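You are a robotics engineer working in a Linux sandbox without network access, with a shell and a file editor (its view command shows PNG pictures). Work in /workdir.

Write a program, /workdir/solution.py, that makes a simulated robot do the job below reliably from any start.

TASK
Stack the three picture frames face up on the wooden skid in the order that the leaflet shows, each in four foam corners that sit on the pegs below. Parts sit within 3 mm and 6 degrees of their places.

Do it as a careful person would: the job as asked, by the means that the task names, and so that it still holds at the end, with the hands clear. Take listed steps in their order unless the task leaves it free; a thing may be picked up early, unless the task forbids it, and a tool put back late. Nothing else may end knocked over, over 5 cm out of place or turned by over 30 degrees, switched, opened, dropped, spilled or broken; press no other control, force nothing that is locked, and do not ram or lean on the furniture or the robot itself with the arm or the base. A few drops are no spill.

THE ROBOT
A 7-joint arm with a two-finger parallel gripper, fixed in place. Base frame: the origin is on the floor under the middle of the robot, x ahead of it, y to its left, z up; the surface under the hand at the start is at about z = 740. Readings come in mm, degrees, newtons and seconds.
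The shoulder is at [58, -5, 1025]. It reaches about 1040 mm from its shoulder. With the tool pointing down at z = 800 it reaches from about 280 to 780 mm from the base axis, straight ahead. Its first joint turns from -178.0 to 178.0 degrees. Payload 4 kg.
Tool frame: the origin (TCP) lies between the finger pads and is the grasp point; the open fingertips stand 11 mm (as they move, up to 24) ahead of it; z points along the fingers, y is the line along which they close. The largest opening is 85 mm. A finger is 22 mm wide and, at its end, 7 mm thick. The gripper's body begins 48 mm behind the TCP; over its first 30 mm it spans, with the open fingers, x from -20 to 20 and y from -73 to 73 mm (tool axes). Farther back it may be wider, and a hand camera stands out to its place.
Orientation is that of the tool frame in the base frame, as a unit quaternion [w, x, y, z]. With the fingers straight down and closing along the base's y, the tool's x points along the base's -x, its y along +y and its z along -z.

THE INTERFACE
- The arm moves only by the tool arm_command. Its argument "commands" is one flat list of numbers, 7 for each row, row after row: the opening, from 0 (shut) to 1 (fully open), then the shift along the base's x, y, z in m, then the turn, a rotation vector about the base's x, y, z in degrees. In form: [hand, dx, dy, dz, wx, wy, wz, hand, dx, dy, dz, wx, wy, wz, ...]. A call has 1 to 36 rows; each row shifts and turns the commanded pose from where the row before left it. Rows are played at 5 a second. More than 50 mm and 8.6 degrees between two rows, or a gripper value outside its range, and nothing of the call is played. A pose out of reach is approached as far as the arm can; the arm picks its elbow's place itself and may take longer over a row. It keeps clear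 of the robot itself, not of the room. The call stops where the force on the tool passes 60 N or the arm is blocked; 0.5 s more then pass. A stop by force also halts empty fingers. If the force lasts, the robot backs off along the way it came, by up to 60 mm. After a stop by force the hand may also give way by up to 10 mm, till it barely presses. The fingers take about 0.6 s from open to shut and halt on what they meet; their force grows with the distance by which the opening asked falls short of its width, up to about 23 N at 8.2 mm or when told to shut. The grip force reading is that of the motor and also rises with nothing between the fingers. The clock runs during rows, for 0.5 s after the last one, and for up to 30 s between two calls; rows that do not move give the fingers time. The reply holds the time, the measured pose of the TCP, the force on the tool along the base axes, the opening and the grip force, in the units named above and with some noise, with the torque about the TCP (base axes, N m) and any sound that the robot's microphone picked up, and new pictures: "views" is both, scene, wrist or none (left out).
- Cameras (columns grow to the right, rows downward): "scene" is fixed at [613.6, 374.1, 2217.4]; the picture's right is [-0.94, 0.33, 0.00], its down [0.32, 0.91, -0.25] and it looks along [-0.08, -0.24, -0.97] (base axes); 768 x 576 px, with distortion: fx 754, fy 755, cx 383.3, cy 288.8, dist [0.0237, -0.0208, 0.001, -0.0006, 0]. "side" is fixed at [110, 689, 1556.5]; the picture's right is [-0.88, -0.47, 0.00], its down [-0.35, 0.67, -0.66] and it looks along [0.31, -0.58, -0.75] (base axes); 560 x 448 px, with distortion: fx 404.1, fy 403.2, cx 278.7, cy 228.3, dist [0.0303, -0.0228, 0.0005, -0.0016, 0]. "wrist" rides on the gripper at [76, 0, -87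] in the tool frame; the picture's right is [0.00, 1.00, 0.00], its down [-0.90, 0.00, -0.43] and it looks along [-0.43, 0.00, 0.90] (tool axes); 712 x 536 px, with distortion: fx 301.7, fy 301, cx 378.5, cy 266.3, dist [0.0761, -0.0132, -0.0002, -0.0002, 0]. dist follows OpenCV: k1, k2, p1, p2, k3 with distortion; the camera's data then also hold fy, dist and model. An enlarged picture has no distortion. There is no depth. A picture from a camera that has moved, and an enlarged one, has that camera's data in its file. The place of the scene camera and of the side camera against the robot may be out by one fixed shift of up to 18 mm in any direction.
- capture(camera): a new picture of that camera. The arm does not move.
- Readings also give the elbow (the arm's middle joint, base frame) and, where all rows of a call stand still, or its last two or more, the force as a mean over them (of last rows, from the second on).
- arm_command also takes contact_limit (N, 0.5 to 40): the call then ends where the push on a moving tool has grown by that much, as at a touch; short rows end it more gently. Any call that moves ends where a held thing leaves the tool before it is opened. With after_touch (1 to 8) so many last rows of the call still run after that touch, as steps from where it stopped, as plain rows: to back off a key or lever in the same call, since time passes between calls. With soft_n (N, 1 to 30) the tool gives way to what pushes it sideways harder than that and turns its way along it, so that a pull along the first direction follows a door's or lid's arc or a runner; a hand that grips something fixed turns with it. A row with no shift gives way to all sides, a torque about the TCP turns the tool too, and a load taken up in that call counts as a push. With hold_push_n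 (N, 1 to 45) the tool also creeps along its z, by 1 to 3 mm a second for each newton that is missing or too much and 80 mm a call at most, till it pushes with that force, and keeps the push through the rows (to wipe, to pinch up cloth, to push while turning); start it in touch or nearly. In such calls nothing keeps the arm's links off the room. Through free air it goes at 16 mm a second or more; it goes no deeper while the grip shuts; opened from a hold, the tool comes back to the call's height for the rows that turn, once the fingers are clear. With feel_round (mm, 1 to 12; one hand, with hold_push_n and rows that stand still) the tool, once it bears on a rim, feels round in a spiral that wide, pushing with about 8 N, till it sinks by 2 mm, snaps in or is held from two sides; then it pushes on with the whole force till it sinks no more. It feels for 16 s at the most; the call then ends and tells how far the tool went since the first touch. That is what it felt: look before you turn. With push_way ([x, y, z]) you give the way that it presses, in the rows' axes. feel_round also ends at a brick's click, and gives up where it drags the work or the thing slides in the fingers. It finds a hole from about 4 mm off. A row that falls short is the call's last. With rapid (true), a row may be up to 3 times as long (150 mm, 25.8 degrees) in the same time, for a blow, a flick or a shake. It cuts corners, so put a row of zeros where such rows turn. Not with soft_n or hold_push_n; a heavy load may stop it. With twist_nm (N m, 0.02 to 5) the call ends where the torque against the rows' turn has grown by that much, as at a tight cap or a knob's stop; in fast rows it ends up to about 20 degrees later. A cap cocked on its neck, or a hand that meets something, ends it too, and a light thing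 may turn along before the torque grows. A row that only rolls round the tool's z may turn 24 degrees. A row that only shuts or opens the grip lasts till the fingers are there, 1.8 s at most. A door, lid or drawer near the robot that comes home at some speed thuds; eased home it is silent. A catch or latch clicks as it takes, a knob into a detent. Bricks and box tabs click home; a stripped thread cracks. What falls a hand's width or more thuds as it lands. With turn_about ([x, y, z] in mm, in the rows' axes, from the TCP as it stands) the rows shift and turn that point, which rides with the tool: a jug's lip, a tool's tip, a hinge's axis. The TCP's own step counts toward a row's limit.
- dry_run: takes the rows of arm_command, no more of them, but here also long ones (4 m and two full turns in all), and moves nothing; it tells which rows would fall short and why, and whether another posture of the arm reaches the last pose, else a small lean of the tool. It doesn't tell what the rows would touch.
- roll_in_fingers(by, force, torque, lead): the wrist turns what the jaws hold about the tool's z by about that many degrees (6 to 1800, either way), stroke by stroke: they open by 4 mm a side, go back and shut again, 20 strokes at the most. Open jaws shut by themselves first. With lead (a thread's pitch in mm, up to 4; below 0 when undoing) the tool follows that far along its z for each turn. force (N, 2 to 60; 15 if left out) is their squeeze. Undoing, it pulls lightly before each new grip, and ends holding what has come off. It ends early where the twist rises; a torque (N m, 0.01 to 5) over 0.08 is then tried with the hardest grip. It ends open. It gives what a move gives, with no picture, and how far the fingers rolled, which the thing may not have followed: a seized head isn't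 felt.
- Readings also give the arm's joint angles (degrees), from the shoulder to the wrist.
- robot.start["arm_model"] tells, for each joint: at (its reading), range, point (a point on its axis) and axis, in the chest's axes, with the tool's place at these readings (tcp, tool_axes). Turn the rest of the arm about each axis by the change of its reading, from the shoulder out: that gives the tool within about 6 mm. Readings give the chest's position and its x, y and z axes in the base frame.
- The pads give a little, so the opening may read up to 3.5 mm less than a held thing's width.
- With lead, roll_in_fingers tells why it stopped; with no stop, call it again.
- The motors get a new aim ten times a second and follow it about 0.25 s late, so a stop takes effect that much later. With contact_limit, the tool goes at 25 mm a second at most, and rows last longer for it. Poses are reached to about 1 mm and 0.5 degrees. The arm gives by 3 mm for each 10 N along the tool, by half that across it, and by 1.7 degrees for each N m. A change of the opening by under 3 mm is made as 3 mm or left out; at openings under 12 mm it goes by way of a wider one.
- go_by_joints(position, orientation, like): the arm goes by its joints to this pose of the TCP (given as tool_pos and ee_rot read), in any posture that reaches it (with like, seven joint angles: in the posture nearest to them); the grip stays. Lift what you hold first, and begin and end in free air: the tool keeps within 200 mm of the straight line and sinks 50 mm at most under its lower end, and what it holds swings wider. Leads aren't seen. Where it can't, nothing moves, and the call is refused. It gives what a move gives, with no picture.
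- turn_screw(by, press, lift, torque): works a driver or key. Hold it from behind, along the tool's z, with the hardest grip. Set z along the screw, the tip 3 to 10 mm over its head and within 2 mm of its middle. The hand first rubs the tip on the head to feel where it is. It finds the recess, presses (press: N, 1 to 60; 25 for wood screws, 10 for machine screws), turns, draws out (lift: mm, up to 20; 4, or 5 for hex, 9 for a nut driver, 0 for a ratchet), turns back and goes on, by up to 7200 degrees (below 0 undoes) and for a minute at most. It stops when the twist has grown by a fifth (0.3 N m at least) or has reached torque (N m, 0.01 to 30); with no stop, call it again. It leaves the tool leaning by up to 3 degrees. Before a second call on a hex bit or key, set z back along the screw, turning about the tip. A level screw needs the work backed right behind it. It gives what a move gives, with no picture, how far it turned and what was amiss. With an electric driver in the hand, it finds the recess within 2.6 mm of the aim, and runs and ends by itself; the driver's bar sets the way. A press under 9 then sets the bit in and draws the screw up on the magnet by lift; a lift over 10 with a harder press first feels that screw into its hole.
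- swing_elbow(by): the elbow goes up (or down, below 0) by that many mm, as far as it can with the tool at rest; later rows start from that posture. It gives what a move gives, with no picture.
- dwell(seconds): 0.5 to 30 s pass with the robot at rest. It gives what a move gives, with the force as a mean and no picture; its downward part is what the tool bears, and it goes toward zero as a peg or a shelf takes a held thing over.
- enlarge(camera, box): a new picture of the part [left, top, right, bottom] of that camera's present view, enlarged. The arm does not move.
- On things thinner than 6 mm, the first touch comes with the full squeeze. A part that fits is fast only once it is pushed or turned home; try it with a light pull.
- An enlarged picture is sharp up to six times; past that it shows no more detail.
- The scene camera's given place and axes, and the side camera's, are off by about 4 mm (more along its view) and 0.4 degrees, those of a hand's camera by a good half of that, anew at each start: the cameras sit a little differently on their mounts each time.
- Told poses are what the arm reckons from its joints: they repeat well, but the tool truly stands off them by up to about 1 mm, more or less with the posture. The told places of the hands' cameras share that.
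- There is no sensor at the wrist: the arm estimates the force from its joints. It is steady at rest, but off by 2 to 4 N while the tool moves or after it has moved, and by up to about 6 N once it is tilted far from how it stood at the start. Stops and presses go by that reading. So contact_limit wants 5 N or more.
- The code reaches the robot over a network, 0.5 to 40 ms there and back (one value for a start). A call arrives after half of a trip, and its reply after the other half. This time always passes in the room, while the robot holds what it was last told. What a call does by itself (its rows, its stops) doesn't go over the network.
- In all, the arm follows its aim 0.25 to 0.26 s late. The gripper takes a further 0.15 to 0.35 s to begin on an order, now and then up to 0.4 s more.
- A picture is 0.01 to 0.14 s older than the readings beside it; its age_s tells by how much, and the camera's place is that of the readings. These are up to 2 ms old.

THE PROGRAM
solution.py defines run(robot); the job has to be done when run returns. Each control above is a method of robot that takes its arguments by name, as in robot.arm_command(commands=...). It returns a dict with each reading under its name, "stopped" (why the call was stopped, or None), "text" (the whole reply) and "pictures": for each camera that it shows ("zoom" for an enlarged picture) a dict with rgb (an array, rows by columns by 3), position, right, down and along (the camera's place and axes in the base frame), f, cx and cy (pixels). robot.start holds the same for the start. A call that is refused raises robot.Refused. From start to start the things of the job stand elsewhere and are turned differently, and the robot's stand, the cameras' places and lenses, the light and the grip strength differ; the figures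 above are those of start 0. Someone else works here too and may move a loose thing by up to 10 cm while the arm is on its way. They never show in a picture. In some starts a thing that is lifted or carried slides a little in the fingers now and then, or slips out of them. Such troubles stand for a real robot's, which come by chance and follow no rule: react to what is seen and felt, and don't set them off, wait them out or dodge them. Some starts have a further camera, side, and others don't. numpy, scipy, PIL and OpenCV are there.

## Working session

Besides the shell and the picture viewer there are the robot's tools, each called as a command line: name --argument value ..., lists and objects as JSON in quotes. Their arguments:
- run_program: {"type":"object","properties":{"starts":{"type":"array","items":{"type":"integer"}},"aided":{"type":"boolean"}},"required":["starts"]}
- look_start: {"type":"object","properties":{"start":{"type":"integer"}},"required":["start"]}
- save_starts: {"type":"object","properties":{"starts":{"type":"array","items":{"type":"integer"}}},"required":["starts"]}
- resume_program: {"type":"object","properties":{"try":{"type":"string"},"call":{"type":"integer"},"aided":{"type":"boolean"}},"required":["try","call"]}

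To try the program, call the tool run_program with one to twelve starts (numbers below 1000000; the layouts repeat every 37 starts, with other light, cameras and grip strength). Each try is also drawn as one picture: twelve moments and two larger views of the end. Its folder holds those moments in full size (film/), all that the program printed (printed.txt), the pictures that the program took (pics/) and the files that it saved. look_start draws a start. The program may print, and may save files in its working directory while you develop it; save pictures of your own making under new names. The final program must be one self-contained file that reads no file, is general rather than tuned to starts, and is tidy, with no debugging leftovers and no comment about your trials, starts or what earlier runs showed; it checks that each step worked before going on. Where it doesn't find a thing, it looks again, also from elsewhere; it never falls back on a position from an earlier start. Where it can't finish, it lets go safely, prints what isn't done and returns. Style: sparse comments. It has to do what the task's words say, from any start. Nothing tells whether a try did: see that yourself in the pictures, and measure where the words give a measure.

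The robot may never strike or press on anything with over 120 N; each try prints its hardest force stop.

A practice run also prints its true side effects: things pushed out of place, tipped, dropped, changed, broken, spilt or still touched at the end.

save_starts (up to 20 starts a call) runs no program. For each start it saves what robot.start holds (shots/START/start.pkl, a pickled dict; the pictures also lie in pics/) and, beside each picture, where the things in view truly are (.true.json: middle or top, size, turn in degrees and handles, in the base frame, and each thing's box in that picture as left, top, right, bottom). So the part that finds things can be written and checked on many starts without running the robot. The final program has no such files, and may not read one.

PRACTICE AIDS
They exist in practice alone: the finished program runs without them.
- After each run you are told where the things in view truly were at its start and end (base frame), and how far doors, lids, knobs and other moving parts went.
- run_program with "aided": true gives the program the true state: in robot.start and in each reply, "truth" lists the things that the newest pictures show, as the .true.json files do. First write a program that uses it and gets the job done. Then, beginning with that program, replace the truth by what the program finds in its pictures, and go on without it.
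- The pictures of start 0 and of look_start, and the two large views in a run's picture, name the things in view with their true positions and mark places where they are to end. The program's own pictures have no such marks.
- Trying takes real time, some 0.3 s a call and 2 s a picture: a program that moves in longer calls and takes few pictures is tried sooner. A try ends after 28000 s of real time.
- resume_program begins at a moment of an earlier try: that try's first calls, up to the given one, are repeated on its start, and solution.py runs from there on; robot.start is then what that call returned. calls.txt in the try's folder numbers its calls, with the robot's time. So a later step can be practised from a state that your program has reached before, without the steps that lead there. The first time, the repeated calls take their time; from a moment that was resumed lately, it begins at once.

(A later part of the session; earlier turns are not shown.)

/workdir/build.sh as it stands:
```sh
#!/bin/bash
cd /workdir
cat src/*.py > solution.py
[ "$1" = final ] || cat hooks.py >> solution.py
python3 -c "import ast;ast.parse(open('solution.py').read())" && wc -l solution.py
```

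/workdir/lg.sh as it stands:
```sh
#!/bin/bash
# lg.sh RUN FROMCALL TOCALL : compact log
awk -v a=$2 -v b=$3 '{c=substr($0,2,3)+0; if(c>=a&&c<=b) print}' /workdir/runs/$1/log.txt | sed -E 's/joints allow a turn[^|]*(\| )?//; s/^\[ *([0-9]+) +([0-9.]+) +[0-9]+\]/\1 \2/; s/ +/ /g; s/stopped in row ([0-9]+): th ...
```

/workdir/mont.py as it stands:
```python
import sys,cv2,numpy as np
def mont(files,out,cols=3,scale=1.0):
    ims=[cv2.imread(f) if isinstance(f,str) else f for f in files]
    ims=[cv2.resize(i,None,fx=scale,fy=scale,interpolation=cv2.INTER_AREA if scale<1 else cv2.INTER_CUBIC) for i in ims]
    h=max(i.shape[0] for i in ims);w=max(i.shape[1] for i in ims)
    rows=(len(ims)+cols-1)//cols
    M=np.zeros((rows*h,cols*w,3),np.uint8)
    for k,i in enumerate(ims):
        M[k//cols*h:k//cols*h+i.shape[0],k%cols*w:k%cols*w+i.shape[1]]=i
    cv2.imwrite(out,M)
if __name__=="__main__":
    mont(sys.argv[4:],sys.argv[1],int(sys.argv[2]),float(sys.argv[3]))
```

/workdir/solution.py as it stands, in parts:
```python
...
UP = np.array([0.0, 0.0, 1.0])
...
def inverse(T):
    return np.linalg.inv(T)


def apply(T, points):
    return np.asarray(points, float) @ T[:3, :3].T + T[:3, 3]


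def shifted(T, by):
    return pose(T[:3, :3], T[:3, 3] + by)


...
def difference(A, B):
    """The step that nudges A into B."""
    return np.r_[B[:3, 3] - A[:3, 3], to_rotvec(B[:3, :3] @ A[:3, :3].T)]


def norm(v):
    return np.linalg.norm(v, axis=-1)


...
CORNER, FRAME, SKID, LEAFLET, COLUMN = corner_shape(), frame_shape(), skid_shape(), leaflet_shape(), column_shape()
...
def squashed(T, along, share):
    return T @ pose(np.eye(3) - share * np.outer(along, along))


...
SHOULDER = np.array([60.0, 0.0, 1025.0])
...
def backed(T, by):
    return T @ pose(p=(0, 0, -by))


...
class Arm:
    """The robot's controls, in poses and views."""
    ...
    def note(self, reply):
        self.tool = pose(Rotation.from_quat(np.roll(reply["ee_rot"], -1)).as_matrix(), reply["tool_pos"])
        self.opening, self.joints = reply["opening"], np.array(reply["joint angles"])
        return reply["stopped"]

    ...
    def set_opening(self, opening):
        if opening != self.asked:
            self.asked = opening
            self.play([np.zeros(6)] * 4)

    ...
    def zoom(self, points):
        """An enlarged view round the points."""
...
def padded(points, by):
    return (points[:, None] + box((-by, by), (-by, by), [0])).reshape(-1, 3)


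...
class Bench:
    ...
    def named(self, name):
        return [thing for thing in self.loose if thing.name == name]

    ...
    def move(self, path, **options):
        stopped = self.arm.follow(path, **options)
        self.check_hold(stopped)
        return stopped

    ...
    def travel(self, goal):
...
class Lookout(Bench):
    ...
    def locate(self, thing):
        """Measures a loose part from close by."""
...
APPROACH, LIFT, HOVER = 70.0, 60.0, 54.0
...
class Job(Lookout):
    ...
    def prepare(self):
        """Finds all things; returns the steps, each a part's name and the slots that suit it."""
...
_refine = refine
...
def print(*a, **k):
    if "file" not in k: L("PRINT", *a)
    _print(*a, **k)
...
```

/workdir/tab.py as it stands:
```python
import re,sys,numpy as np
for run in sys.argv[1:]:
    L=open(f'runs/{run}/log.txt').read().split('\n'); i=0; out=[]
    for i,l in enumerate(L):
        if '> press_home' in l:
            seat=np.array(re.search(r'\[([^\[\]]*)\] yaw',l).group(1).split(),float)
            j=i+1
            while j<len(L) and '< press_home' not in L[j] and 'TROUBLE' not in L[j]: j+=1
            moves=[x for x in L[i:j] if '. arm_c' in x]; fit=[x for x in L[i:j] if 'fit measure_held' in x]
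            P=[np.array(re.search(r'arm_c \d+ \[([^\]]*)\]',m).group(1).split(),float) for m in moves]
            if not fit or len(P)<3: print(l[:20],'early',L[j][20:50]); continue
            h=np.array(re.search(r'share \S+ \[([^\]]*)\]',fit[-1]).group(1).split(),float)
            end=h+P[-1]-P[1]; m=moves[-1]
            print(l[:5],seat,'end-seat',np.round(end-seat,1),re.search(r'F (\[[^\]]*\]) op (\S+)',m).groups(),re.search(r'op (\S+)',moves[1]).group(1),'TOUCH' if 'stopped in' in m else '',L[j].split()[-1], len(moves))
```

```bash
cd /workdir && for s in 1 2 4 6; do python3 tab.py 008_start$s | awk '{print}' | cut -c1-130; echo; done
```

```text
[ 57  [508.  352.1 767.3] end-seat [ 0.1 -0.1 -0.1] ('[0.6, -1.0, 5.0]', '46.8') 46.8  True 4
[ 78  [409.1 456.4 767.2] end-seat [-0.2  0.1  3.7] ('[1.2, 0.0, 0.4]', '46.4') 45.2 TOUCH False 4
[ 87  [409.1 456.4 767.5] end-seat [ 0.2 -0.   0.2] ('[2.1, 0.3, 3.4]', '46.4') 46.4  True 3
[115  [333.7 385.8 767.6] end-seat [ 0.  -0.8  5.6] ('[1.4, 0.6, 0.6]', '46.4') 46.4 TOUCH False 4
[124  [333.7 385.6 768. ] end-seat [ 0.6 -0.5 -1.1] ('[1.6, 0.0, 2.7]', '47.6') 46.4  True 3
[142  [432.5 281.2 767.4] end-seat [ 0.6 -0.3 -0. ] ('[1.1, 1.2, 0.8]', '46.8') 46.8 TOUCH True 4
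[162  [420.7 369.1 781.4] end-seat [ 0.1  0.3 -0.4] ('[0.5, 0.5, 0.1]', '22.0') 22.0 TOUCH True 3
[181  [507.8 352.  798.2] end-seat [ 0.1  0.2 -0.9] ('[0.3, 2.1, 3.6]', '46.4') 46.4  True 3
[199  [409.1 456.5 797.9] end-seat [0.3 0.2 0.3] ('[-0.4, -0.5, 3.6]', '46.4') 46.4  True 5
[219  [333.8 386.2 798.7] end-seat [ 0.1  0.  -0.8] ('[2.5, -0.4, 4.6]', '46.8') 46.8  True 3
[237  [433.2 281.2 799.4] end-seat [ 0.3 -0.4 -1.2] ('[0.3, -0.4, 4.3]', '46.0') 46.0  True 4
[256  [420.7 370.  813. ] end-seat [-0.   0.2 -1.6] ('[2.7, -0.4, 3.5]', '22.0') 22.0  True 3
[275  [508.1 352.8 828.9] end-seat [ 0.2 -0.6  0.2] ('[2.1, 0.9, 1.0]', '46.8') 46.8 TOUCH True 5
[295  [409.4 457.3 828.9] end-seat [ 0.7 -0.3 -0.1] ('[0.1, -1.1, 4.6]', '47.2') 47.2  True 5
[315  [333.9 386.8 829.5] end-seat [ 0.  -0.8 -0.7] ('[0.8, 0.5, 3.6]', '46.8') 46.8  True 5
[336  [433.5 281.6 829.3] end-seat [ 1.1  0.1 -0.3] ('[1.3, -0.3, 4.4]', '46.4') 46.4  True 4
[356  [421.6 369.3 843.3] end-seat [-0.1  0.2  0.4] ('[1.0, 0.3, 1.5]', '22.0') 22.0  True 3

[ 57  [ 504.8 -106.2  767.5] end-seat [ 0.8 -0.6  0.1] ('[-0.9, -0.4, 3.4]', '46.9') 46.9  True 3
[ 76  [499.1  36.6 768.1] end-seat [-0.2 -0.  -1. ] ('[-0.8, 1.1, 4.5]', '46.9') 46.9  True 3
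[ 95  [395.3  30.6 767.6] end-seat [ 0.2 -0.2  0.2] ('[-0.6, 0.6, 0.1]', '47.5') 46.9 TOUCH True 3
[114  [ 403.1 -111.9  767.5] end-seat [ 0.2 -0.4  0.3] ('[-1.2, 0.9, 0.6]', '46.9') 46.9 TOUCH True 4
[135  [450.9 -38.3 781.4] end-seat [-0.2 -0.6  0.5] ('[-0.4, 0.6, 0.1]', '22.0') 22.0 TOUCH True 3
[154  [ 506.6 -107.1  798.5] end-seat [1.  0.6 0.3] ('[-0.1, 1.3, 6.5]', '46.9') 46.9  True 5
[174  [499.3  35.8 798.5] end-seat [0.2 0.5 0.1] ('[-0.6, -0.1, 3.9]', '46.4') 46.4  True 5
[194  [395.9  30.8 798.7] end-seat [ 0.2  0.4 -0.6] ('[-1.9, 0.0, 6.0]', '46.9') 46.9  True 3
[216  [ 402.8 -111.2  799.4] end-seat [-0.  -0.3 -1.3] ('[-0.7, -0.3, 0.4]', '46.4') 46.4  True 5
[236  [451.3 -36.8 812.9] end-seat [-0.1  0.6 -1. ] ('[0.1, -0.9, -0.1]', '22.0') 22.0 TOUCH True 4
[259  [ 507.  -107.2  829.4] end-seat [ 0.2 -0.1 -1.2] ('[-0.7, 0.4, 4.9]', '47.5') 46.4  True 3
[278  [500.5  37.2 829.1] end-seat [0.4 0.  0.1] ('[-1.4, -0.9, 3.1]', '46.9') 46.9  True 3
[317  [396.6  30.6 831.2] end-seat [ 0.1 -0.3 -1.1] ('[0.5, 0.7, -0.4]', '46.9') 46.9  True 3
[336  [ 402.6 -111.3  830.2] end-seat [ 0.1  0.2 -0.6] ('[0.5, 1.9, 0.6]', '46.0') 46.0 TOUCH True 5
[375  [451.6 -37.  845. ] end-seat [ 0.6  0.3 -1.6] ('[-0.4, -0.1, 2.0]', '22.0') 22.0  True 4

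[ 50  [465.8 -15.8 767.3] end-seat [ 0.7 -0.8  0.3] ('[0.0, 0.4, 0.1]', '46.7') 46.7 TOUCH True 3
[ 69  [609.4 -11.2 766.6] end-seat [0.5 0.2 1. ] ('[0.6, 1.0, 3.2]', '46.7') 46.7  True 3
[ 88  [606.   92.3 767.4] end-seat [0.  0.7 0.9] ('[1.4, 0.7, 0.0]', '46.7') 46.7 TOUCH True 5
[112  [462.5  87.  767.6] end-seat [-0.2 -0.6  0.1] ('[0.6, -0.1, 0.1]', '46.7') 46.7 TOUCH True 4
[132  [536.7  38.1 781.5] end-seat [ 0.1 -0.1  0.1] ('[0.8, -0.3, -0.4]', '22.0') 22.0 TOUCH True 3
[152  [466.2 -15.9 798.5] end-seat [ 0.6 -0.4 -0.5] ('[-0.2, -0.7, 0.0]', '47.3') 47.3 TOUCH True 3
[171  [610.4 -11.8 798.4] end-seat [-0.2  0.  -0.4] ('[1.5, -0.2, 2.8]', '46.7') 46.7  True 3
[190  [605.8  93.1 798.6] end-seat [ 0.5 -0.1  0.3] ('[-0.2, -0.1, 3.9]', '46.7') 46.7  True 4
[210  [462.5  86.4 798.3] end-seat [ 0.3  1.  -0.3] ('[0.8, 0.6, 3.7]', '46.7') 46.7  True 3
[228  [536.8  38.6 812.7] end-seat [ 0.3  0.2 -0.3] ('[0.7, -0.6, -0.4]', '22.0') 22.0 TOUCH True 3
[247  [466.7 -15.5 830.8] end-seat [ 0.4  0.1 -1. ] ('[0.9, -0.2, -0.7]', '46.7') 46.7  True 3
[265  [610.6 -12.6 829.5] end-seat [ 0.1 -0.2 -0.1] ('[-0.7, -0.6, 3.6]', '46.7') 46.7  True 3
[283  [606.3  92.9 829.3] end-seat [ 0.4  0.  -0.2] ('[1.6, -0.2, 2.8]', '46.7') 46.7  True 5
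[305  [462.6  88.4 829.8] end-seat [ 0.8 -0.2 -1.2] ('[0.1, 1.1, 2.3]', '46.7') 46.7  True 5
[327  [537.9  38.7 843.3] end-seat [-0.3  0.6  0.7] ('[1.7, -0.3, -0.4]', '22.0') 22.0 TOUCH True 4

[ 61  [474.9 323.6 767.2] end-seat [ 0.1  0.2 -0.7] ('[-0.1, 2.4, 3.9]', '47.2') 47.2  True 5
[ 84  [373.5 425.4 767.2] end-seat [0.6 0.3 0.3] ('[0.8, 1.0, 6.1]', '47.2') 47.2  True 4
[103  [300.6 352.3 767.3] end-seat [ 0.2 -0.1  0. ] ('[-0.2, 0.2, 6.7]', '47.2') 47.2  True 4
[122  [401.1 250.7 766.9] end-seat [0.4 0.2 0.6] ('[1.0, 1.6, 2.0]', '47.2') 47.2 TOUCH True 4
[142  [387.9 337.8 781.4] end-seat [-0.3  0.5 -0.6] ('[-0.8, 1.6, 3.2]', '21.9') 21.9 TOUCH True 3
[161  [475.1 323.1 798.2] end-seat [ 0.1  0.4 -0.2] ('[-0.3, 2.0, 4.7]', '47.2') 47.2  True 3
[179  [374.4 426.  798.5] end-seat [0.5 0.2 5.8] ('[0.4, 2.6, 0.8]', '47.2') 47.2 TOUCH False 5
[189  [374.5 426.  798.4] end-seat [-0.2  0.2 -0.7] ('[-0.1, 1.2, 4.8]', '47.2') 47.2  True 3
[208  [301.  353.1 798.5] end-seat [-1.  -0.4 -0.4] ('[0.2, 0.7, 5.6]', '47.2') 47.2  True 5
[228  [400.9 250.7 798.8] end-seat [ 0.  -0.5 -1. ] ('[0.9, 1.9, 1.9]', '46.7') 46.7  True 3
[250  [388.  338.5 812.8] end-seat [ 0.1  0.5 -1. ] ('[0.7, 0.7, 4.3]', '21.9') 21.9  True 3
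[269  [475.6 323.4 829.3] end-seat [-0.4 -0.1 -1.6] ('[0.6, 0.6, 3.3]', '46.7') 46.7  True 4
[289  [375.3 426.5 830. ] end-seat [-0.4  0.4 -1.1] ('[0.0, 1.7, 4.5]', '47.2') 47.2  True 4
[308  [300.4 352.1 830.1] end-seat [ 0.6 -0.2 -1.3] ('[1.4, 1.1, 4.0]', '46.7') 46.7  True 3
[326  [401.5 250.2 829.8] end-seat [-0.3  0.4 -0.7] ('[0.7, 1.4, 3.0]', '47.2') 47.2  True 3
[346  [388.  337.8 844. ] end-seat [-0.1 -0.4 -1.4] ('[0.8, 0.4, 1.9]', '21.9') 21.9  True 3
```

```bash
cd /workdir && grep -E "TROUBLE|PRINT|> take |set_down|< let_go|loosen|GONE|NEW|fit put|< check_stack" runs/008_start5/log.txt | awk 'substr($0,2,3)+0>220 || substr($0,2,4)+0>999' | sed -E 's/ +/ /g' | cut -c1-200 | head -70
```

```text
[227 278.6 25] < let_go <corner [513. 283.6 745.6] yaw 45.1 tilt 0.3>
[231 286.3 25] < check_stack True
[235 291.5 26] > take <corner [517.4 279.2 738.2] yaw 44.6 tilt 3.3> <plan w48.0 o64.0 c0.0 lean 2 roll 105 slot [-71.8 51.8 0. ]>
[309 371.6 27] ! TROUBLE in put the corner does not go into its place
[309 371.6 27] PRINT Setback: the corner does not go into its place.
[309 371.6 27] > set_down
[315 381.5 28] < let_go <corner [513.4 283.8 745.9] yaw 45.0 tilt 0.3>
[319 384.8 29] < check_stack True
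[322 388.1 29] PRINT Setback: the corner is not where it was.
[331 393.3 32] missing {} NEW <corner [510.6 283. 737.5] yaw 45.4 tilt 7.6>
[334 398.9 33] < check_stack True
[338 404.2 34] PRINT Setback: the corner is not where it was.
[343 409.4 35] missing {} NEW <corner [510.3 283.3 735.4] yaw 45.4 tilt 7.3>
[346 413.2 36] < check_stack True
[350 418.4 37] > take <corner [516.8 278.6 736.9] yaw 45.3 tilt 1.3> <plan w48.0 o64.0 c0.0 lean 1 roll 105 slot [-71.8 51.8 0. ]>
[425 499.9 38] ! TROUBLE in put the corner does not go into its place
[425 499.9 38] PRINT Setback: the corner does not go into its place.
[425 499.9 38] > set_down
[431 509.8 38] < let_go <corner [512.6 282.6 745.9] yaw 44.6 tilt 0.4>
[436 514.9 39] < check_stack True
[439 518.3 40] PRINT Setback: the corner is not where it was.
[464 555.1 70] missing {} NEW <corner [436. 566. 769.1] yaw -53.2 tilt 54.3>
[470 579.6 71] < check_stack True
[476 588.2 72] > take <corner [568. 222.5 745.7] yaw -46.8 tilt 0.1> <plan w48.0 o64.0 c0.0 lean 0 roll 20 slot [-71.8 51.8 0. ]>
[492 613.7 73] < let_go <corner [347.5 270.4 766.8] yaw 41.6 tilt 0.5>
[494 614.9 73] fit put v 198 sup 0.78 share 0.45 [346.8 270.5 767.1] yaw 41.7 tilt 0.2 d [-0.6 0.3 0.5 0. 0.7 -0.2]
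[499 621.2 76] > take <black [103.9 438.9 746.7] yaw 138.2 tilt 0.0> <plan w22.0 o42.0 c0.0 lean 0 roll 50 slot [ 0. 0. 14.]>
[513 646.2 76] < let_go <black [338. 357.5 781. ] yaw 131.7 tilt 0.0>
[515 647.1 76] fit put v 204 sup 0.73 share 0.77 [338.3 357.5 781.7] yaw 131.5 tilt 0.0 d [ 0.3 -0.7 1.1 -0.1 0.3 -0.3]
[520 655.2 77] PRINT Setback: the corner is not where it was.
[543 689.5 106] missing {} NEW <corner [108. 726.1 768.1] yaw 98.8 tilt 44.4>
[546 706.3 108] < check_stack True
[550 712.7 108] missing {} NEW <corner [510.7 281.1 745.6] yaw 44.7 tilt 1.6>
[551 712.7 109] > take <corner [609.1 296.2 745.4] yaw 160.4 tilt 0.3> <plan w48.0 o64.0 c0.0 lean 0 roll 41 slot [-71.8 -51.8 31. ]>
[575 746.2 109] < let_go <corner [426.1 339.2 797.7] yaw 131.0 tilt 0.7>
[577 747.3 109] fit put v 236 sup 0.73 share 0.51 [426.5 339. 797.7] yaw 130.9 tilt 0.1 d [ 1.2 0.7 -0.6 -0.4 0.1 -0. ]
[581 752.8 111] > take <corner [507.1 287.3 735. ] yaw 44.8 tilt 3.9> <plan w48.0 o64.0 c0.0 lean 2 roll -76 slot [ 71.8 -51.8 31. ]>
[597 783.1 111] < let_go <corner [329. 446.5 798.2] yaw -136.6 tilt 0.3>
[599 784.2 111] fit put v 243 sup 0.65 share 0.51 [327.9 448. 802.1] yaw -136.7 tilt 2.4 d [-1. 2.3 3.1 1.4 2. 0.1]
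[599 784.2 111] ! TROUBLE in put the corner does not sit in its place
[599 784.2 111] PRINT Setback: the corner does not sit in its place.
[603 787.2 113] > loosen 2
[603 787.2 113] < check_stack False
[619 829.2 147] missing {} NEW <corner [ 41.8 454.5 763. ] yaw -121.1 tilt 87.2>
[623 834.2 148] > take <corner [425.7 338.6 796.6] yaw 131.1 tilt 1.7> <plan w48.0 o64.0 c0.0 lean 2 roll -90 slot None>
[627 843.6 148] > set_down
[633 853.1 149] < let_go <corner [561.2 283.7 744. ] yaw 134.7 tilt 1.3>
[637 859.0 152] > take <black [338. 356.8 781.4] yaw 131.9 tilt 0.1> <plan w22.0 o42.0 c0.0 lean 0 roll -101 slot None>
[641 868.8 152] > set_down
[648 880.1 153] < let_go <black [662.8 208.4 746.6] yaw 135.3 tilt 0.3>
[653 886.5 154] > take <corner [251.8 376.1 766.9] yaw -48.3 tilt 0.2> <plan w48.0 o64.0 c0.0 lean 0 roll -113 slot None>
[657 895.5 154] > set_down
[663 904.5 155] < let_go <corner [164.3 482.1 745.8] yaw -29.7 tilt 0.1>
[667 907.9 156] > take <corner [346.3 269.7 764.9] yaw 42.8 tilt 0.8> <plan w48.0 o64.0 c0.0 lean 1 roll -88 slot [ 71.8 -51.8 0. ]>
[720 970.6 157] ! TROUBLE in put the corner does not go into its place
[720 970.6 157] PRINT Setback: the corner does not go into its place.
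[720 970.6 157] > set_down
[726 979.6 158] < let_go <corner [288. 556.5 746. ] yaw -135.1 tilt 0.4>
[730 983.8 158] < check_stack True
[733 987.8 159] > take <corner [288.5 556.6 744.1] yaw -135.2 tilt 0.7> <plan w48.0 o64.0 c0.0 lean 1 roll 66 slot [ 71.8 -51.8 0. ]>
[785 1044.2 160] ! TROUBLE in put the corner does not go into its place
[785 1044.2 160] PRINT Setback: the corner does not go into its place.
[785 1044.2 160] > set_down
[791 1053.4 161] < let_go <corner [288.6 555.9 746. ] yaw -134.9 tilt 0.5>
[795 1057.5 162] < check_stack True
[798 1061.4 163] > take <corner [290.6 554.8 741.4] yaw -135.5 tilt 1.6> <plan w48.0 o64.0 c0.0 lean 2 roll 66 slot [ 71.8 -51.8 0. ]>
[850 1117.4 164] ! TROUBLE in put the corner does not go into its place
[850 1117.4 164] PRINT Setback: the corner does not go into its place.
[850 1117.4 164] > set_down
[857 1126.8 164] < let_go <corner [287.4 556. 746. ] yaw -135.0 tilt 0.2>
```

```bash
cd /workdir && python3 tab.py 008_start3 | cut -c1-130; ./lg.sh 008_start3 286 300; python3 dev.py 008_start5 243 242 241 238 -r; grep -n "v 6[0-9] \|v 5[5-9] " runs/008_start5/log.txt | cut -c1-140 | head
```

```text
[ 55  [400.2 180.6 767.4] end-seat [0.2 0.1 2.5] ('[0.8, -0.1, 0.0]', '46.8') 45.6 TOUCH True 5
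[ 75  [520.8 259.5 767.3] end-seat [-0.6  0.9  2.4] ('[1.4, -0.1, 0.9]', '46.4') 44.9 TOUCH True 3
[ 93  [463.3 346.2 767.2] end-seat [-0.4 -0.5  3.2] ('[-0.7, 0.0, 0.0]', '46.8') 45.6 TOUCH False 4
[102  [463.4 346.4 767.2] end-seat [-0.7  0.2  0.2] ('[0.1, -0.6, 1.4]', '46.8') 46.8 TOUCH True 5
[122  [343.7 267.5 767. ] end-seat [-0.3  0.5  0.8] ('[0.2, -2.2, 6.6]', '46.4') 46.4  True 3
[140  [431.6 263.6 781.1] end-seat [ 0.4  0.  -0.1] ('[-0.4, -0.4, 3.1]', '22.1') 22.1  True 3
[159  [400.9 180.5 798.8] end-seat [ 0.1  0.  -0.9] ('[0.0, -0.2, 4.4]', '45.6') 45.6  True 3
[177  [519.7 259.7 798.4] end-seat [ 0.  -0.1 -0.5] ('[0.1, -2.3, 5.6]', '46.4') 46.4  True 5
[198  [463.4 346.4 797.8] end-seat [ 0.4  0.5 -0.3] ('[0.2, -0.9, 2.8]', '45.1') 45.1  True 4
[217  [343.3 267.3 798.6] end-seat [-0.1  0.3 -0.9] ('[-1.0, -1.2, 4.3]', '47.2') 46.0  True 3
[235  [431.6 264.2 812.4] end-seat [ 0.1  0.2 -0.3] ('[0.6, -0.9, 4.1]', '22.1') 22.1  True 5
[257  [401.2 181.1 829.8] end-seat [-0.6 -0.3 -0.9] ('[0.2, -0.7, 4.6]', '46.4') 46.4  True 3
[275  [521.  260.  829.4] end-seat [ 0.2  0.5 -0.5] ('[-0.9, -0.8, 3.5]', '46.4') 46.4  True 3
[293  [463.6 348.1 829. ] end-seat [-0.1  0.3 -0.6] ('[-0.9, -1.7, 5.1]', '44.9') 43.2  True 3
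286 419.6 best locate v 106 C sup 0.71 share 0.45 [845.8 3.3 740.2] yaw -67.6 tilt 0.4
286 419.6 > take <corner [845.8 3.3 740.2] yaw -67.6 tilt 0.4> <plan w48.0 o64.0 c0.0 lean 10 roll 23 slot [71.8 51.8 62. ]>
287 421.3 . a 2 [818.8 -7.2 836.6] F [-0.1, -1.0, 1.2] op 64.0 [ 1 70 19 26 -23 76 30] 
288 424.8 . a 15 [831.3 -2.8 768.1] F [0.2, -1.3, 1.3] op 64.0 [ 1 77 18 22 -23 73 30] 
289 426.5 . a 4 [831.8 -3.2 768.8] F [0.7, -1.5, 3.7] op 43.2 [ 1 77 18 22 -23 73 30] 
290 428.2 . a 5 [831.8 -2.6 829.2] F [0.0, -0.9, 0.5] op 43.2 [ 0 75 18 16 -23 81 28] 
290 428.2 > put [71.8 51.8 62. ] yaw 180.0 tilt 0.0
291 433.5 . a 24 [430.9 396.9 910.7] F [0.6, -0.7, 1.0] op 43.2 [ 75 46 45 75 -22 72 -89] 
293 433.5 fit measure_held v 108 sup 0.49 share 0.44 [439.3 385.5 881.6] yaw -146.6 tilt 1.0 d [-0.1 1.8 -1. 1. -0.5 0.3]
293 433.5 fit measure_stack v 107 sup 0.53 share 0.21 [432. 264.6 767.3] yaw 33.4 tilt 0.2 d [-0.3 0.5 -0.2 -0.3 -0.1 0. ]
293 433.5 fit find_seat v 108 sup 0.69 share 0.18 [463.5 348. 798. ] yaw -146.6 tilt 0.2 d [ 0.1 0.6 0.1 0. -0. 0. ]
293 433.5 > press_home [463.6 348.1 829. ] yaw -146.6 tilt 0.2
294 435.3 . a 4 [456.5 360.7 912.4] F [0.5, -0.4, 0.6] op 43.2 [ 72 44 45 78 -20 70 -85] 
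295 437.9 . a 10 [456.2 361.2 870. ] F [0.6, -1.2, 1.8] op 43.2 [ 71 47 44 81 -22 64 -85] 
296 437.9 fit measure_held v 109 sup 0.65 share 0.48 [463. 348.5 840.9] yaw -146.6 tilt 0.6 d [-0.1 0. -0. -0.4 0.6 0.3]
297 439.6 . a 6 [456.7 361.1 857.5] F [-0.9, -1.7, 5.1] op 44.9 [ 71 48 43 81 -23 63 -85] 
297 439.6 < press_home True
297 439.6 > let_go
298 441.7 . a 4 [456.7 361.1 857.6] F [0.3, -0.9, 0.8] op 64.8 [ 71 48 43 81 -23 63 -85] 
299 443.2 . a 5 [451.4 369.4 909.9] F [0.1, 0.0, -0.6] op 64.8 [ 72 45 44 77 -20 70 -87] 
299 443.2 < let_go <corner [463.5 348.4 828.4] yaw -146.6 tilt 0.6>
300 444.1 . a 2 [430.3 397.8 911.3] F [-0.3, -0.8, -0.8] op 64.8 [ 75 45 44 76 -21 71 -90] 
163:[119  148.2    19]    fit measure_held v 55 sup 0.73 share 0.55 [329.1 446.9 779.8] yaw -137.2 tilt 0.2 d [-0.  -0.2  0.2  0.  -0.  -0. 
171:[124  154.5    19]    fit put v 56 sup 0.80 share 0.45 [329.2 446.  767.2] yaw -136.1 tilt 0.3 d [ 0.8  0.2 -0.1  0.  -0.2  1.5]
176:[127  157.7    20]    best locate v 58 C sup 0.76 share 0.53 [494.  256.5 745.7] yaw -61.1 tilt 0.1
184:[134  170.6    20]    fit measure_held v 60 sup 0.73 share 0.59 [221.2 409.  820.8] yaw -48.5 tilt 0.3 d [-0.3 -0.5  0.1  0.1  0.  -0.9]
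185:[134  170.6    21]    fit measure_stack v 59 sup 0.53 share 0.31 [338.9 358.1 767.1] yaw 132.2 tilt 0.0 d [ 0.3  0.2 -0.2 -0.1  0.1 -0.2
186:[134  170.6    21]    fit find_seat v 60 sup 0.79 share 0.27 [338.8 358.2 767.1] yaw 132.2 tilt 0.0 d [-0.1  0.1 -0.   0.  -0.   0. ]
190:[137  174.7    21]    fit measure_held v 61 sup 0.75 share 0.61 [252.3 376.5 778.7] yaw -47.3 tilt 0.1 d [0.2 0.4 0.  0.1 0.  0. ]
198:[142  180.9    21]    fit put v 62 sup 0.82 share 0.45 [252.5 376.6 767.2] yaw -47.3 tilt 0.2 d [ 0.4  0.1  0.2  0.2 -0.2  0.5]
203:[145  184.8    22]    best locate v 64 C sup 0.74 share 0.60 [538.1 343.8 745.2] yaw 36.7 tilt 0.3
211:[152  196.5    22]    fit measure_held v 66 sup 0.61 share 0.43 [318.2 304.8 821.7] yaw 40.7 tilt 0.4 d [-0.5  1.4  0.2  0.6 -0.  -1.5]
```

View /workdir/v/a.png

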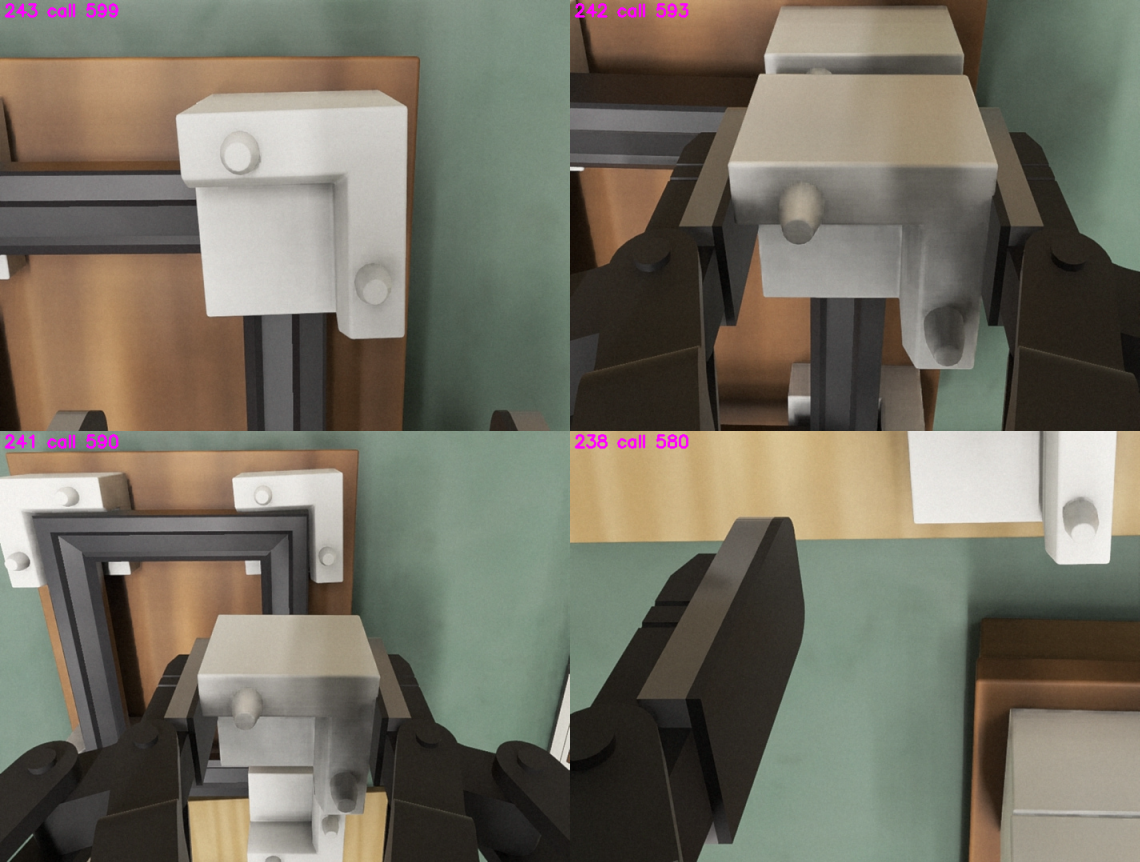

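```bash
cd /workdir && cat > exp_grip.py <<'EOF'

def _exp(robot):
    job = Job(Arm(robot)); steps = job.prepare(); arm = job.arm
    def setop(o, rows=4):
        arm.asked = o
        r = arm.robot.arm_command(commands=[o / 85, 0, 0, 0, 0, 0, 0] * rows); arm.note(r)
        return r["opening"], r["grip_force"]
    def squash(thing, grasp):
        T = arm.tool @ inverse(grasp.tool); v = arm.zoom(padded(apply(T, CORNER.vertices), 8))
        best = max(((_refine(v, CORNER, squashed(T, np.abs(grasp.soft), s / 48) if False else T, (4, 2, 1), (6, 2, 6, 4, 8, 4), axes=arm.tool[:3, :3], soft=grasp.soft)) for s in [0]), key=lambda f: f.support)
        return best, T
    things = sorted(job.named("corner"), key=lambda t: norm(t.centre - SHOULDER))[1:7]
    for thing, seq in zip(things, ([47.5, 47, 46.5], [46, 45.5, 45], [47, 46, 45], [46.5, 46.5, 46.5], [44.5, 44, 43], [48, 47.5, 47])):
        for k, o in enumerate(seq):
            plan = job.plan(thing, steps[0][1]); arm.set_opening(64)
            job.travel(backed(plan.tool, APPROACH)); job.locate(thing); plan = job.plan(thing, steps[0][1])
            job.move([backed(plan.tool, APPROACH)]); job.move([plan.tool], pace=5, contact_limit=6)
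            a = setop(52) if things.index(thing) % 2 == 0 else None
            b = setop(o); c = setop(o, 10)
            job.move([shifted(arm.tool, 25 * UP)], pace=20); d = setop(o, 2)
            fit, T = squash(thing, plan.grasp)
            print("asked", o, "via", a, "->", b, c, "lifted", d, "sup", round(fit.support, 2), difference(T, fit.T))
            job.move([plan.tool], pace=5, contact_limit=6); setop(64); job.move([backed(arm.tool, APPROACH)])
_run = _exp
EOF
./build.sh; cat exp_grip.py >> solution.py
```

```text
1657 solution.py
```

run_program --starts '[5,6]' --aided true

```text
start 5: the program ran to its end; ended at 393 s after 266 calls; force stops 0; side effects: none; picture: runs/009_start5/film.png
truly, at the start (base frame, mm): wooden skid middle [340.0, 358.0, 757.0], turned -48.0 degrees; foam stacking corner middle [540.0, 343.0, 765.0], turned 37.0 degrees; foam stacking corner middle [196.0, 273.0, 759.0], turned 56.0 degrees; foam stacking corner middle [495.0, 256.0, 765.0], turned -61.0 degrees; foam stacking corner middle [782.0, 313.0, 759.0], turned -140.0 degrees; black picture frame middle [105.0, 438.0, 754.0], turned 138.0 degrees; foam stacking corner middle [401.0, 112.0, 765.0], turned -102.0 degrees; foam stacking corner middle [508.0, 161.0, 765.0], turned -43.0 degrees; foam stacking corner middle [564.0, 218.0, 765.0], turned -46.0 degrees; foam stacking corner middle [444.0, 460.0, 759.0], turned -35.0 degrees; red picture frame middle [182.0, 701.0, 754.0], turned -39.0 degrees; foam stacking corner middle [682.0, 70.0, 759.0], turned -6.0 degrees; foam stacking corner middle [605.0, 292.0, 765.0], turned 161.0 degrees; foam stacking corner middle [597.0, 10.0, 759.0], turned 82.0 degrees; foam stacking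 corner middle [494.0, 50.0, 765.0], turned 41.0 degrees; gold picture frame middle [13.0, 612.0, 754.0], turned -38.0 degrees
truly, at the end (base frame, mm): wooden skid middle [340.0, 358.0, 757.0], turned -48.0 degrees; foam stacking corner middle [540.0, 343.0, 765.0], turned 37.0 degrees; foam stacking corner middle [196.0, 273.0, 759.0], turned 56.0 degrees; foam stacking corner middle [495.0, 255.0, 765.0], turned -61.0 degrees; foam stacking corner middle [782.0, 313.0, 759.0], turned -140.0 degrees; black picture frame middle [105.0, 438.0, 754.0], turned 138.0 degrees; foam stacking corner middle [398.0, 111.0, 765.0], turned -101.0 degrees; foam stacking corner middle [509.0, 160.0, 765.0], turned -43.0 degrees; foam stacking corner middle [563.0, 218.0, 765.0], turned -46.0 degrees; foam stacking corner middle [444.0, 460.0, 759.0], turned -35.0 degrees; red picture frame middle [182.0, 701.0, 754.0], turned -39.0 degrees; foam stacking corner middle [682.0, 70.0, 759.0], turned -6.0 degrees; foam stacking corner middle [605.0, 292.0, 765.0], turned 161.0 degrees; foam stacking corner middle [594.0, 12.0, 759.0], turned 82.0 degrees; foam stacking corner middle [495.0, 49.0, 765.0], turned 41.0 degrees; gold picture frame middle [13.0, 612.0, 754.0], turned -38.0 degrees
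asked 47.5 via (52.4, 0.0) -> (48.0, 2.2) (48.0, 1.4) lifted (48.0, 2.0) sup 0.71 [-0.4  0.1 -0.4 -0.3 -0.3  0.3]
asked 47 via (51.5, 0.1) -> (47.7, 2.9) (47.7, 2.9) lifted (47.7, 2.4) sup 0.71 [-0.8 -0.1 -0.2  0.1 -0.3  0.1]
asked 46.5 via (52.4, 0.2) -> (48.0, 3.2) (48.0, 3.1) lifted (48.0, 3.3) sup 0.71 [-0.5 -0.   0.2 -0.2 -0.1  0.4]
asked 46 via None -> (47.7, 4.1) (47.7, 4.1) lifted (47.7, 4.2) sup 0.73 [-0.  -0.3 -0.1  0.1 -0.  -0. ]
asked 45.5 via None -> (47.7, 6.2) (47.7, 6.2) lifted (47.7, 6.4) sup 0.74 [-0.1  0.6  0.5 -0.1  0.1 -0.3]
asked 45 via None -> (47.1, 9.0) (47.1, 9.6) lifted (47.1, 9.3) sup 0.74 [ 0.3 -0.1  0.1  0.2  0.3  0. ]
asked 47 via (52.1, 0.0) -> (48.0, 1.9) (48.0, 2.1) lifted (48.0, 2.3) sup 0.74 [ 0.5 -0.1  0.3 -0.  -0.2  0. ]
asked 46 via (51.5, 0.2) -> (47.7, 5.6) (47.7, 6.0) lifted (47.7, 5.8) sup 0.75 [ 0.3 -0.1  0.8  0.1 -0.1 -0.1]
asked 45 via (52.4, 0.1) -> (47.7, 8.5) (47.7, 8.6) lifted (47.7, 9.1) sup 0.74 [-0.2  0.2 -0.3  0.6 -0.2 -0.4]
asked 46.5 via None -> (46.8, 23.8) (47.7, 3.0) lifted (47.7, 2.6) sup 0.73 [-0.6  0.1  1.8  0.2  0.1  0.1]
asked 46.5 via None -> (48.0, 3.1) (48.0, 2.6) lifted (48.0, 3.1) sup 0.72 [-0.5  0.1  0.2  0.4  0.3  0.3]
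asked 46.5 via None -> (47.7, 3.5) (47.7, 3.5) lifted (47.7, 3.3) sup 0.73 [ 0.1 -0.5  0.3  0.4  0.3  0.2]
asked 44.5 via (52.4, 0.0) -> (47.7, 10.2) (47.7, 10.0) lifted (47.7, 10.0) sup 0.75 [-0.7  0.8 -0.4  0.2 -0.6  0.5]
asked 44 via (52.1, 0.0) -> (47.1, 13.0) (47.1, 12.9) lifted (47.1, 13.0) sup 0.74 [-0.9  0.7  0.8 -1.2 -0.1  0. ]
asked 43 via (52.1, 0.1) -> (47.1, 15.8) (47.1, 15.6) lifted (47.1, 15.6) sup 0.75 [-0.6  1.1 -1.1 -0.  -0.7 -0. ]
asked 48 via None -> (48.4, 0.0) (48.4, 0.2) lifted (48.4, 0.1) sup 0.23 [ 1.2 -1.8 -3.8 -0.8 -3.5 -1.9]
asked 47.5 via None -> (48.0, 0.8) (48.0, 1.0) lifted (48.0, 1.4) sup 0.73 [-0.5  0.2 -1.   0.3  0.  -0.2]
asked 47 via None -> (47.7, 2.4) (47.7, 2.8) lifted (47.7, 2.5) sup 0.74 [-0.6  0.4  1.5 -0.1  0.   0.2]
calls 266 clock 393.0 cpu 29 real 428

start 6: the program ran to its end; ended at 180 s after 128 calls; force stops 0; side effects: none; picture: runs/009_start6/film.png
truly, at the start (base frame, mm): wooden skid middle [387.0, 338.0, 757.0], turned -45.0 degrees; foam stacking corner middle [516.0, -31.0, 764.0], turned -99.0 degrees; foam stacking corner middle [620.0, 279.0, 765.0], turned -50.0 degrees; foam stacking corner middle [504.0, 428.0, 759.0], turned 137.0 degrees; foam stacking corner middle [582.0, 367.0, 762.0], turned -148.0 degrees; black picture frame middle [143.0, 475.0, 754.0], turned 120.0 degrees; foam stacking corner middle [276.0, 223.0, 759.0], turned 71.0 degrees; foam stacking corner middle [543.0, 126.0, 765.0], turned -43.0 degrees; foam stacking corner middle [585.0, 187.0, 765.0], turned 120.0 degrees; foam stacking corner middle [744.0, -10.0, 759.0], turned -146.0 degrees; red picture frame middle [223.0, 666.0, 754.0], turned -70.0 degrees; foam stacking corner middle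 [800.0, 104.0, 759.0], turned -76.0 degrees; foam stacking corner middle [577.0, 55.0, 765.0], turned 106.0 degrees; foam stacking corner middle [684.0, 61.0, 762.0], turned -76.0 degrees; foam stacking corner middle [690.0, 242.0, 765.0], turned -79.0 degrees; gold picture frame middle [-5.0, 571.0, 752.0], turned -133.0 degrees
truly, at the end (base frame, mm): wooden skid middle [387.0, 338.0, 757.0], turned -45.0 degrees; foam stacking corner middle [515.0, -33.0, 763.0], turned -99.0 degrees; foam stacking corner middle [620.0, 279.0, 765.0], turned -50.0 degrees; foam stacking corner middle [504.0, 428.0, 759.0], turned 137.0 degrees; foam stacking corner middle [582.0, 367.0, 762.0], turned -148.0 degrees; black picture frame middle [143.0, 475.0, 754.0], turned 120.0 degrees; foam stacking corner middle [276.0, 223.0, 759.0], turned 71.0 degrees; foam stacking corner middle [544.0, 127.0, 765.0], turned -43.0 degrees; foam stacking corner middle [585.0, 187.0, 765.0], turned 120.0 degrees; foam stacking corner middle [744.0, -10.0, 759.0], turned -146.0 degrees; red picture frame middle [223.0, 666.0, 754.0], turned -70.0 degrees; foam stacking corner middle [800.0, 104.0, 759.0], turned -76.0 degrees; foam stacking corner middle [617.0, 104.0, 765.0], turned 108.0 degrees; foam stacking corner middle [684.0, 61.0, 762.0], turned -76.0 degrees; foam stacking corner middle [690.0, 242.0, 765.0], turned -79.0 degrees; gold picture frame middle [-5.0, 571.0, 752.0], turned -133.0 degrees
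asked 47.5 via (52.1, 0.0) -> (48.1, 1.5) (48.1, 1.8) lifted (48.1, 1.5) sup 0.71 [-0.2 -1.2  1.1 -1.4  0.9 -0.2]
asked 47 via (52.1, 0.1) -> (48.1, 2.1) (48.1, 2.3) lifted (48.1, 2.9) sup 0.69 [-0.2 -0.2  0.5 -1.3 -0.7 -0.4]
asked 46.5 via (51.6, 0.0) -> (48.1, 2.5) (48.1, 2.7) lifted (48.1, 2.4) sup 0.7 [ 0.1 -0.5 -0.4 -0.1 -0.1 -0.1]
asked 46 via None -> (47.5, 4.9) (47.5, 4.7) lifted (47.5, 4.5) sup 0.68 [ 0.2  1.2  0.9  0.2  0.  -0.4]
asked 45.5 via None -> (48.1, 4.7) (48.1, 5.1) lifted (48.1, 5.4) sup 0.69 [-0.4  0.5  0.  -0.1  0.4  0.3]
asked 45 via None -> (48.1, 7.0) (48.1, 7.3) lifted (48.1, 6.6) sup 0.71 [ 0.1  0.4 -0.5  0.   0.3 -0.7]
Traceback (most recent call last):
  File "solution.py", line 1654, in run
    try: _run(_Robot(robot))
         ~~~~^^^^^^^^^^^^^^^
  File "solution.py", line 1673, in _exp
    job.travel(backed(plan.tool, APPROACH)); job.locate(thing); plan = job.plan(thing, steps[0][1])
                                             ~~~~~~~~~~^^^^^^^
  File "solution.py", line 1222, in locate
    raise Trouble(f"the {title(thing.name)} is not where it was")
<run_path>.Trouble: the corner is not where it was

calls 128 clock 180.5 cpu 27 real 210
```

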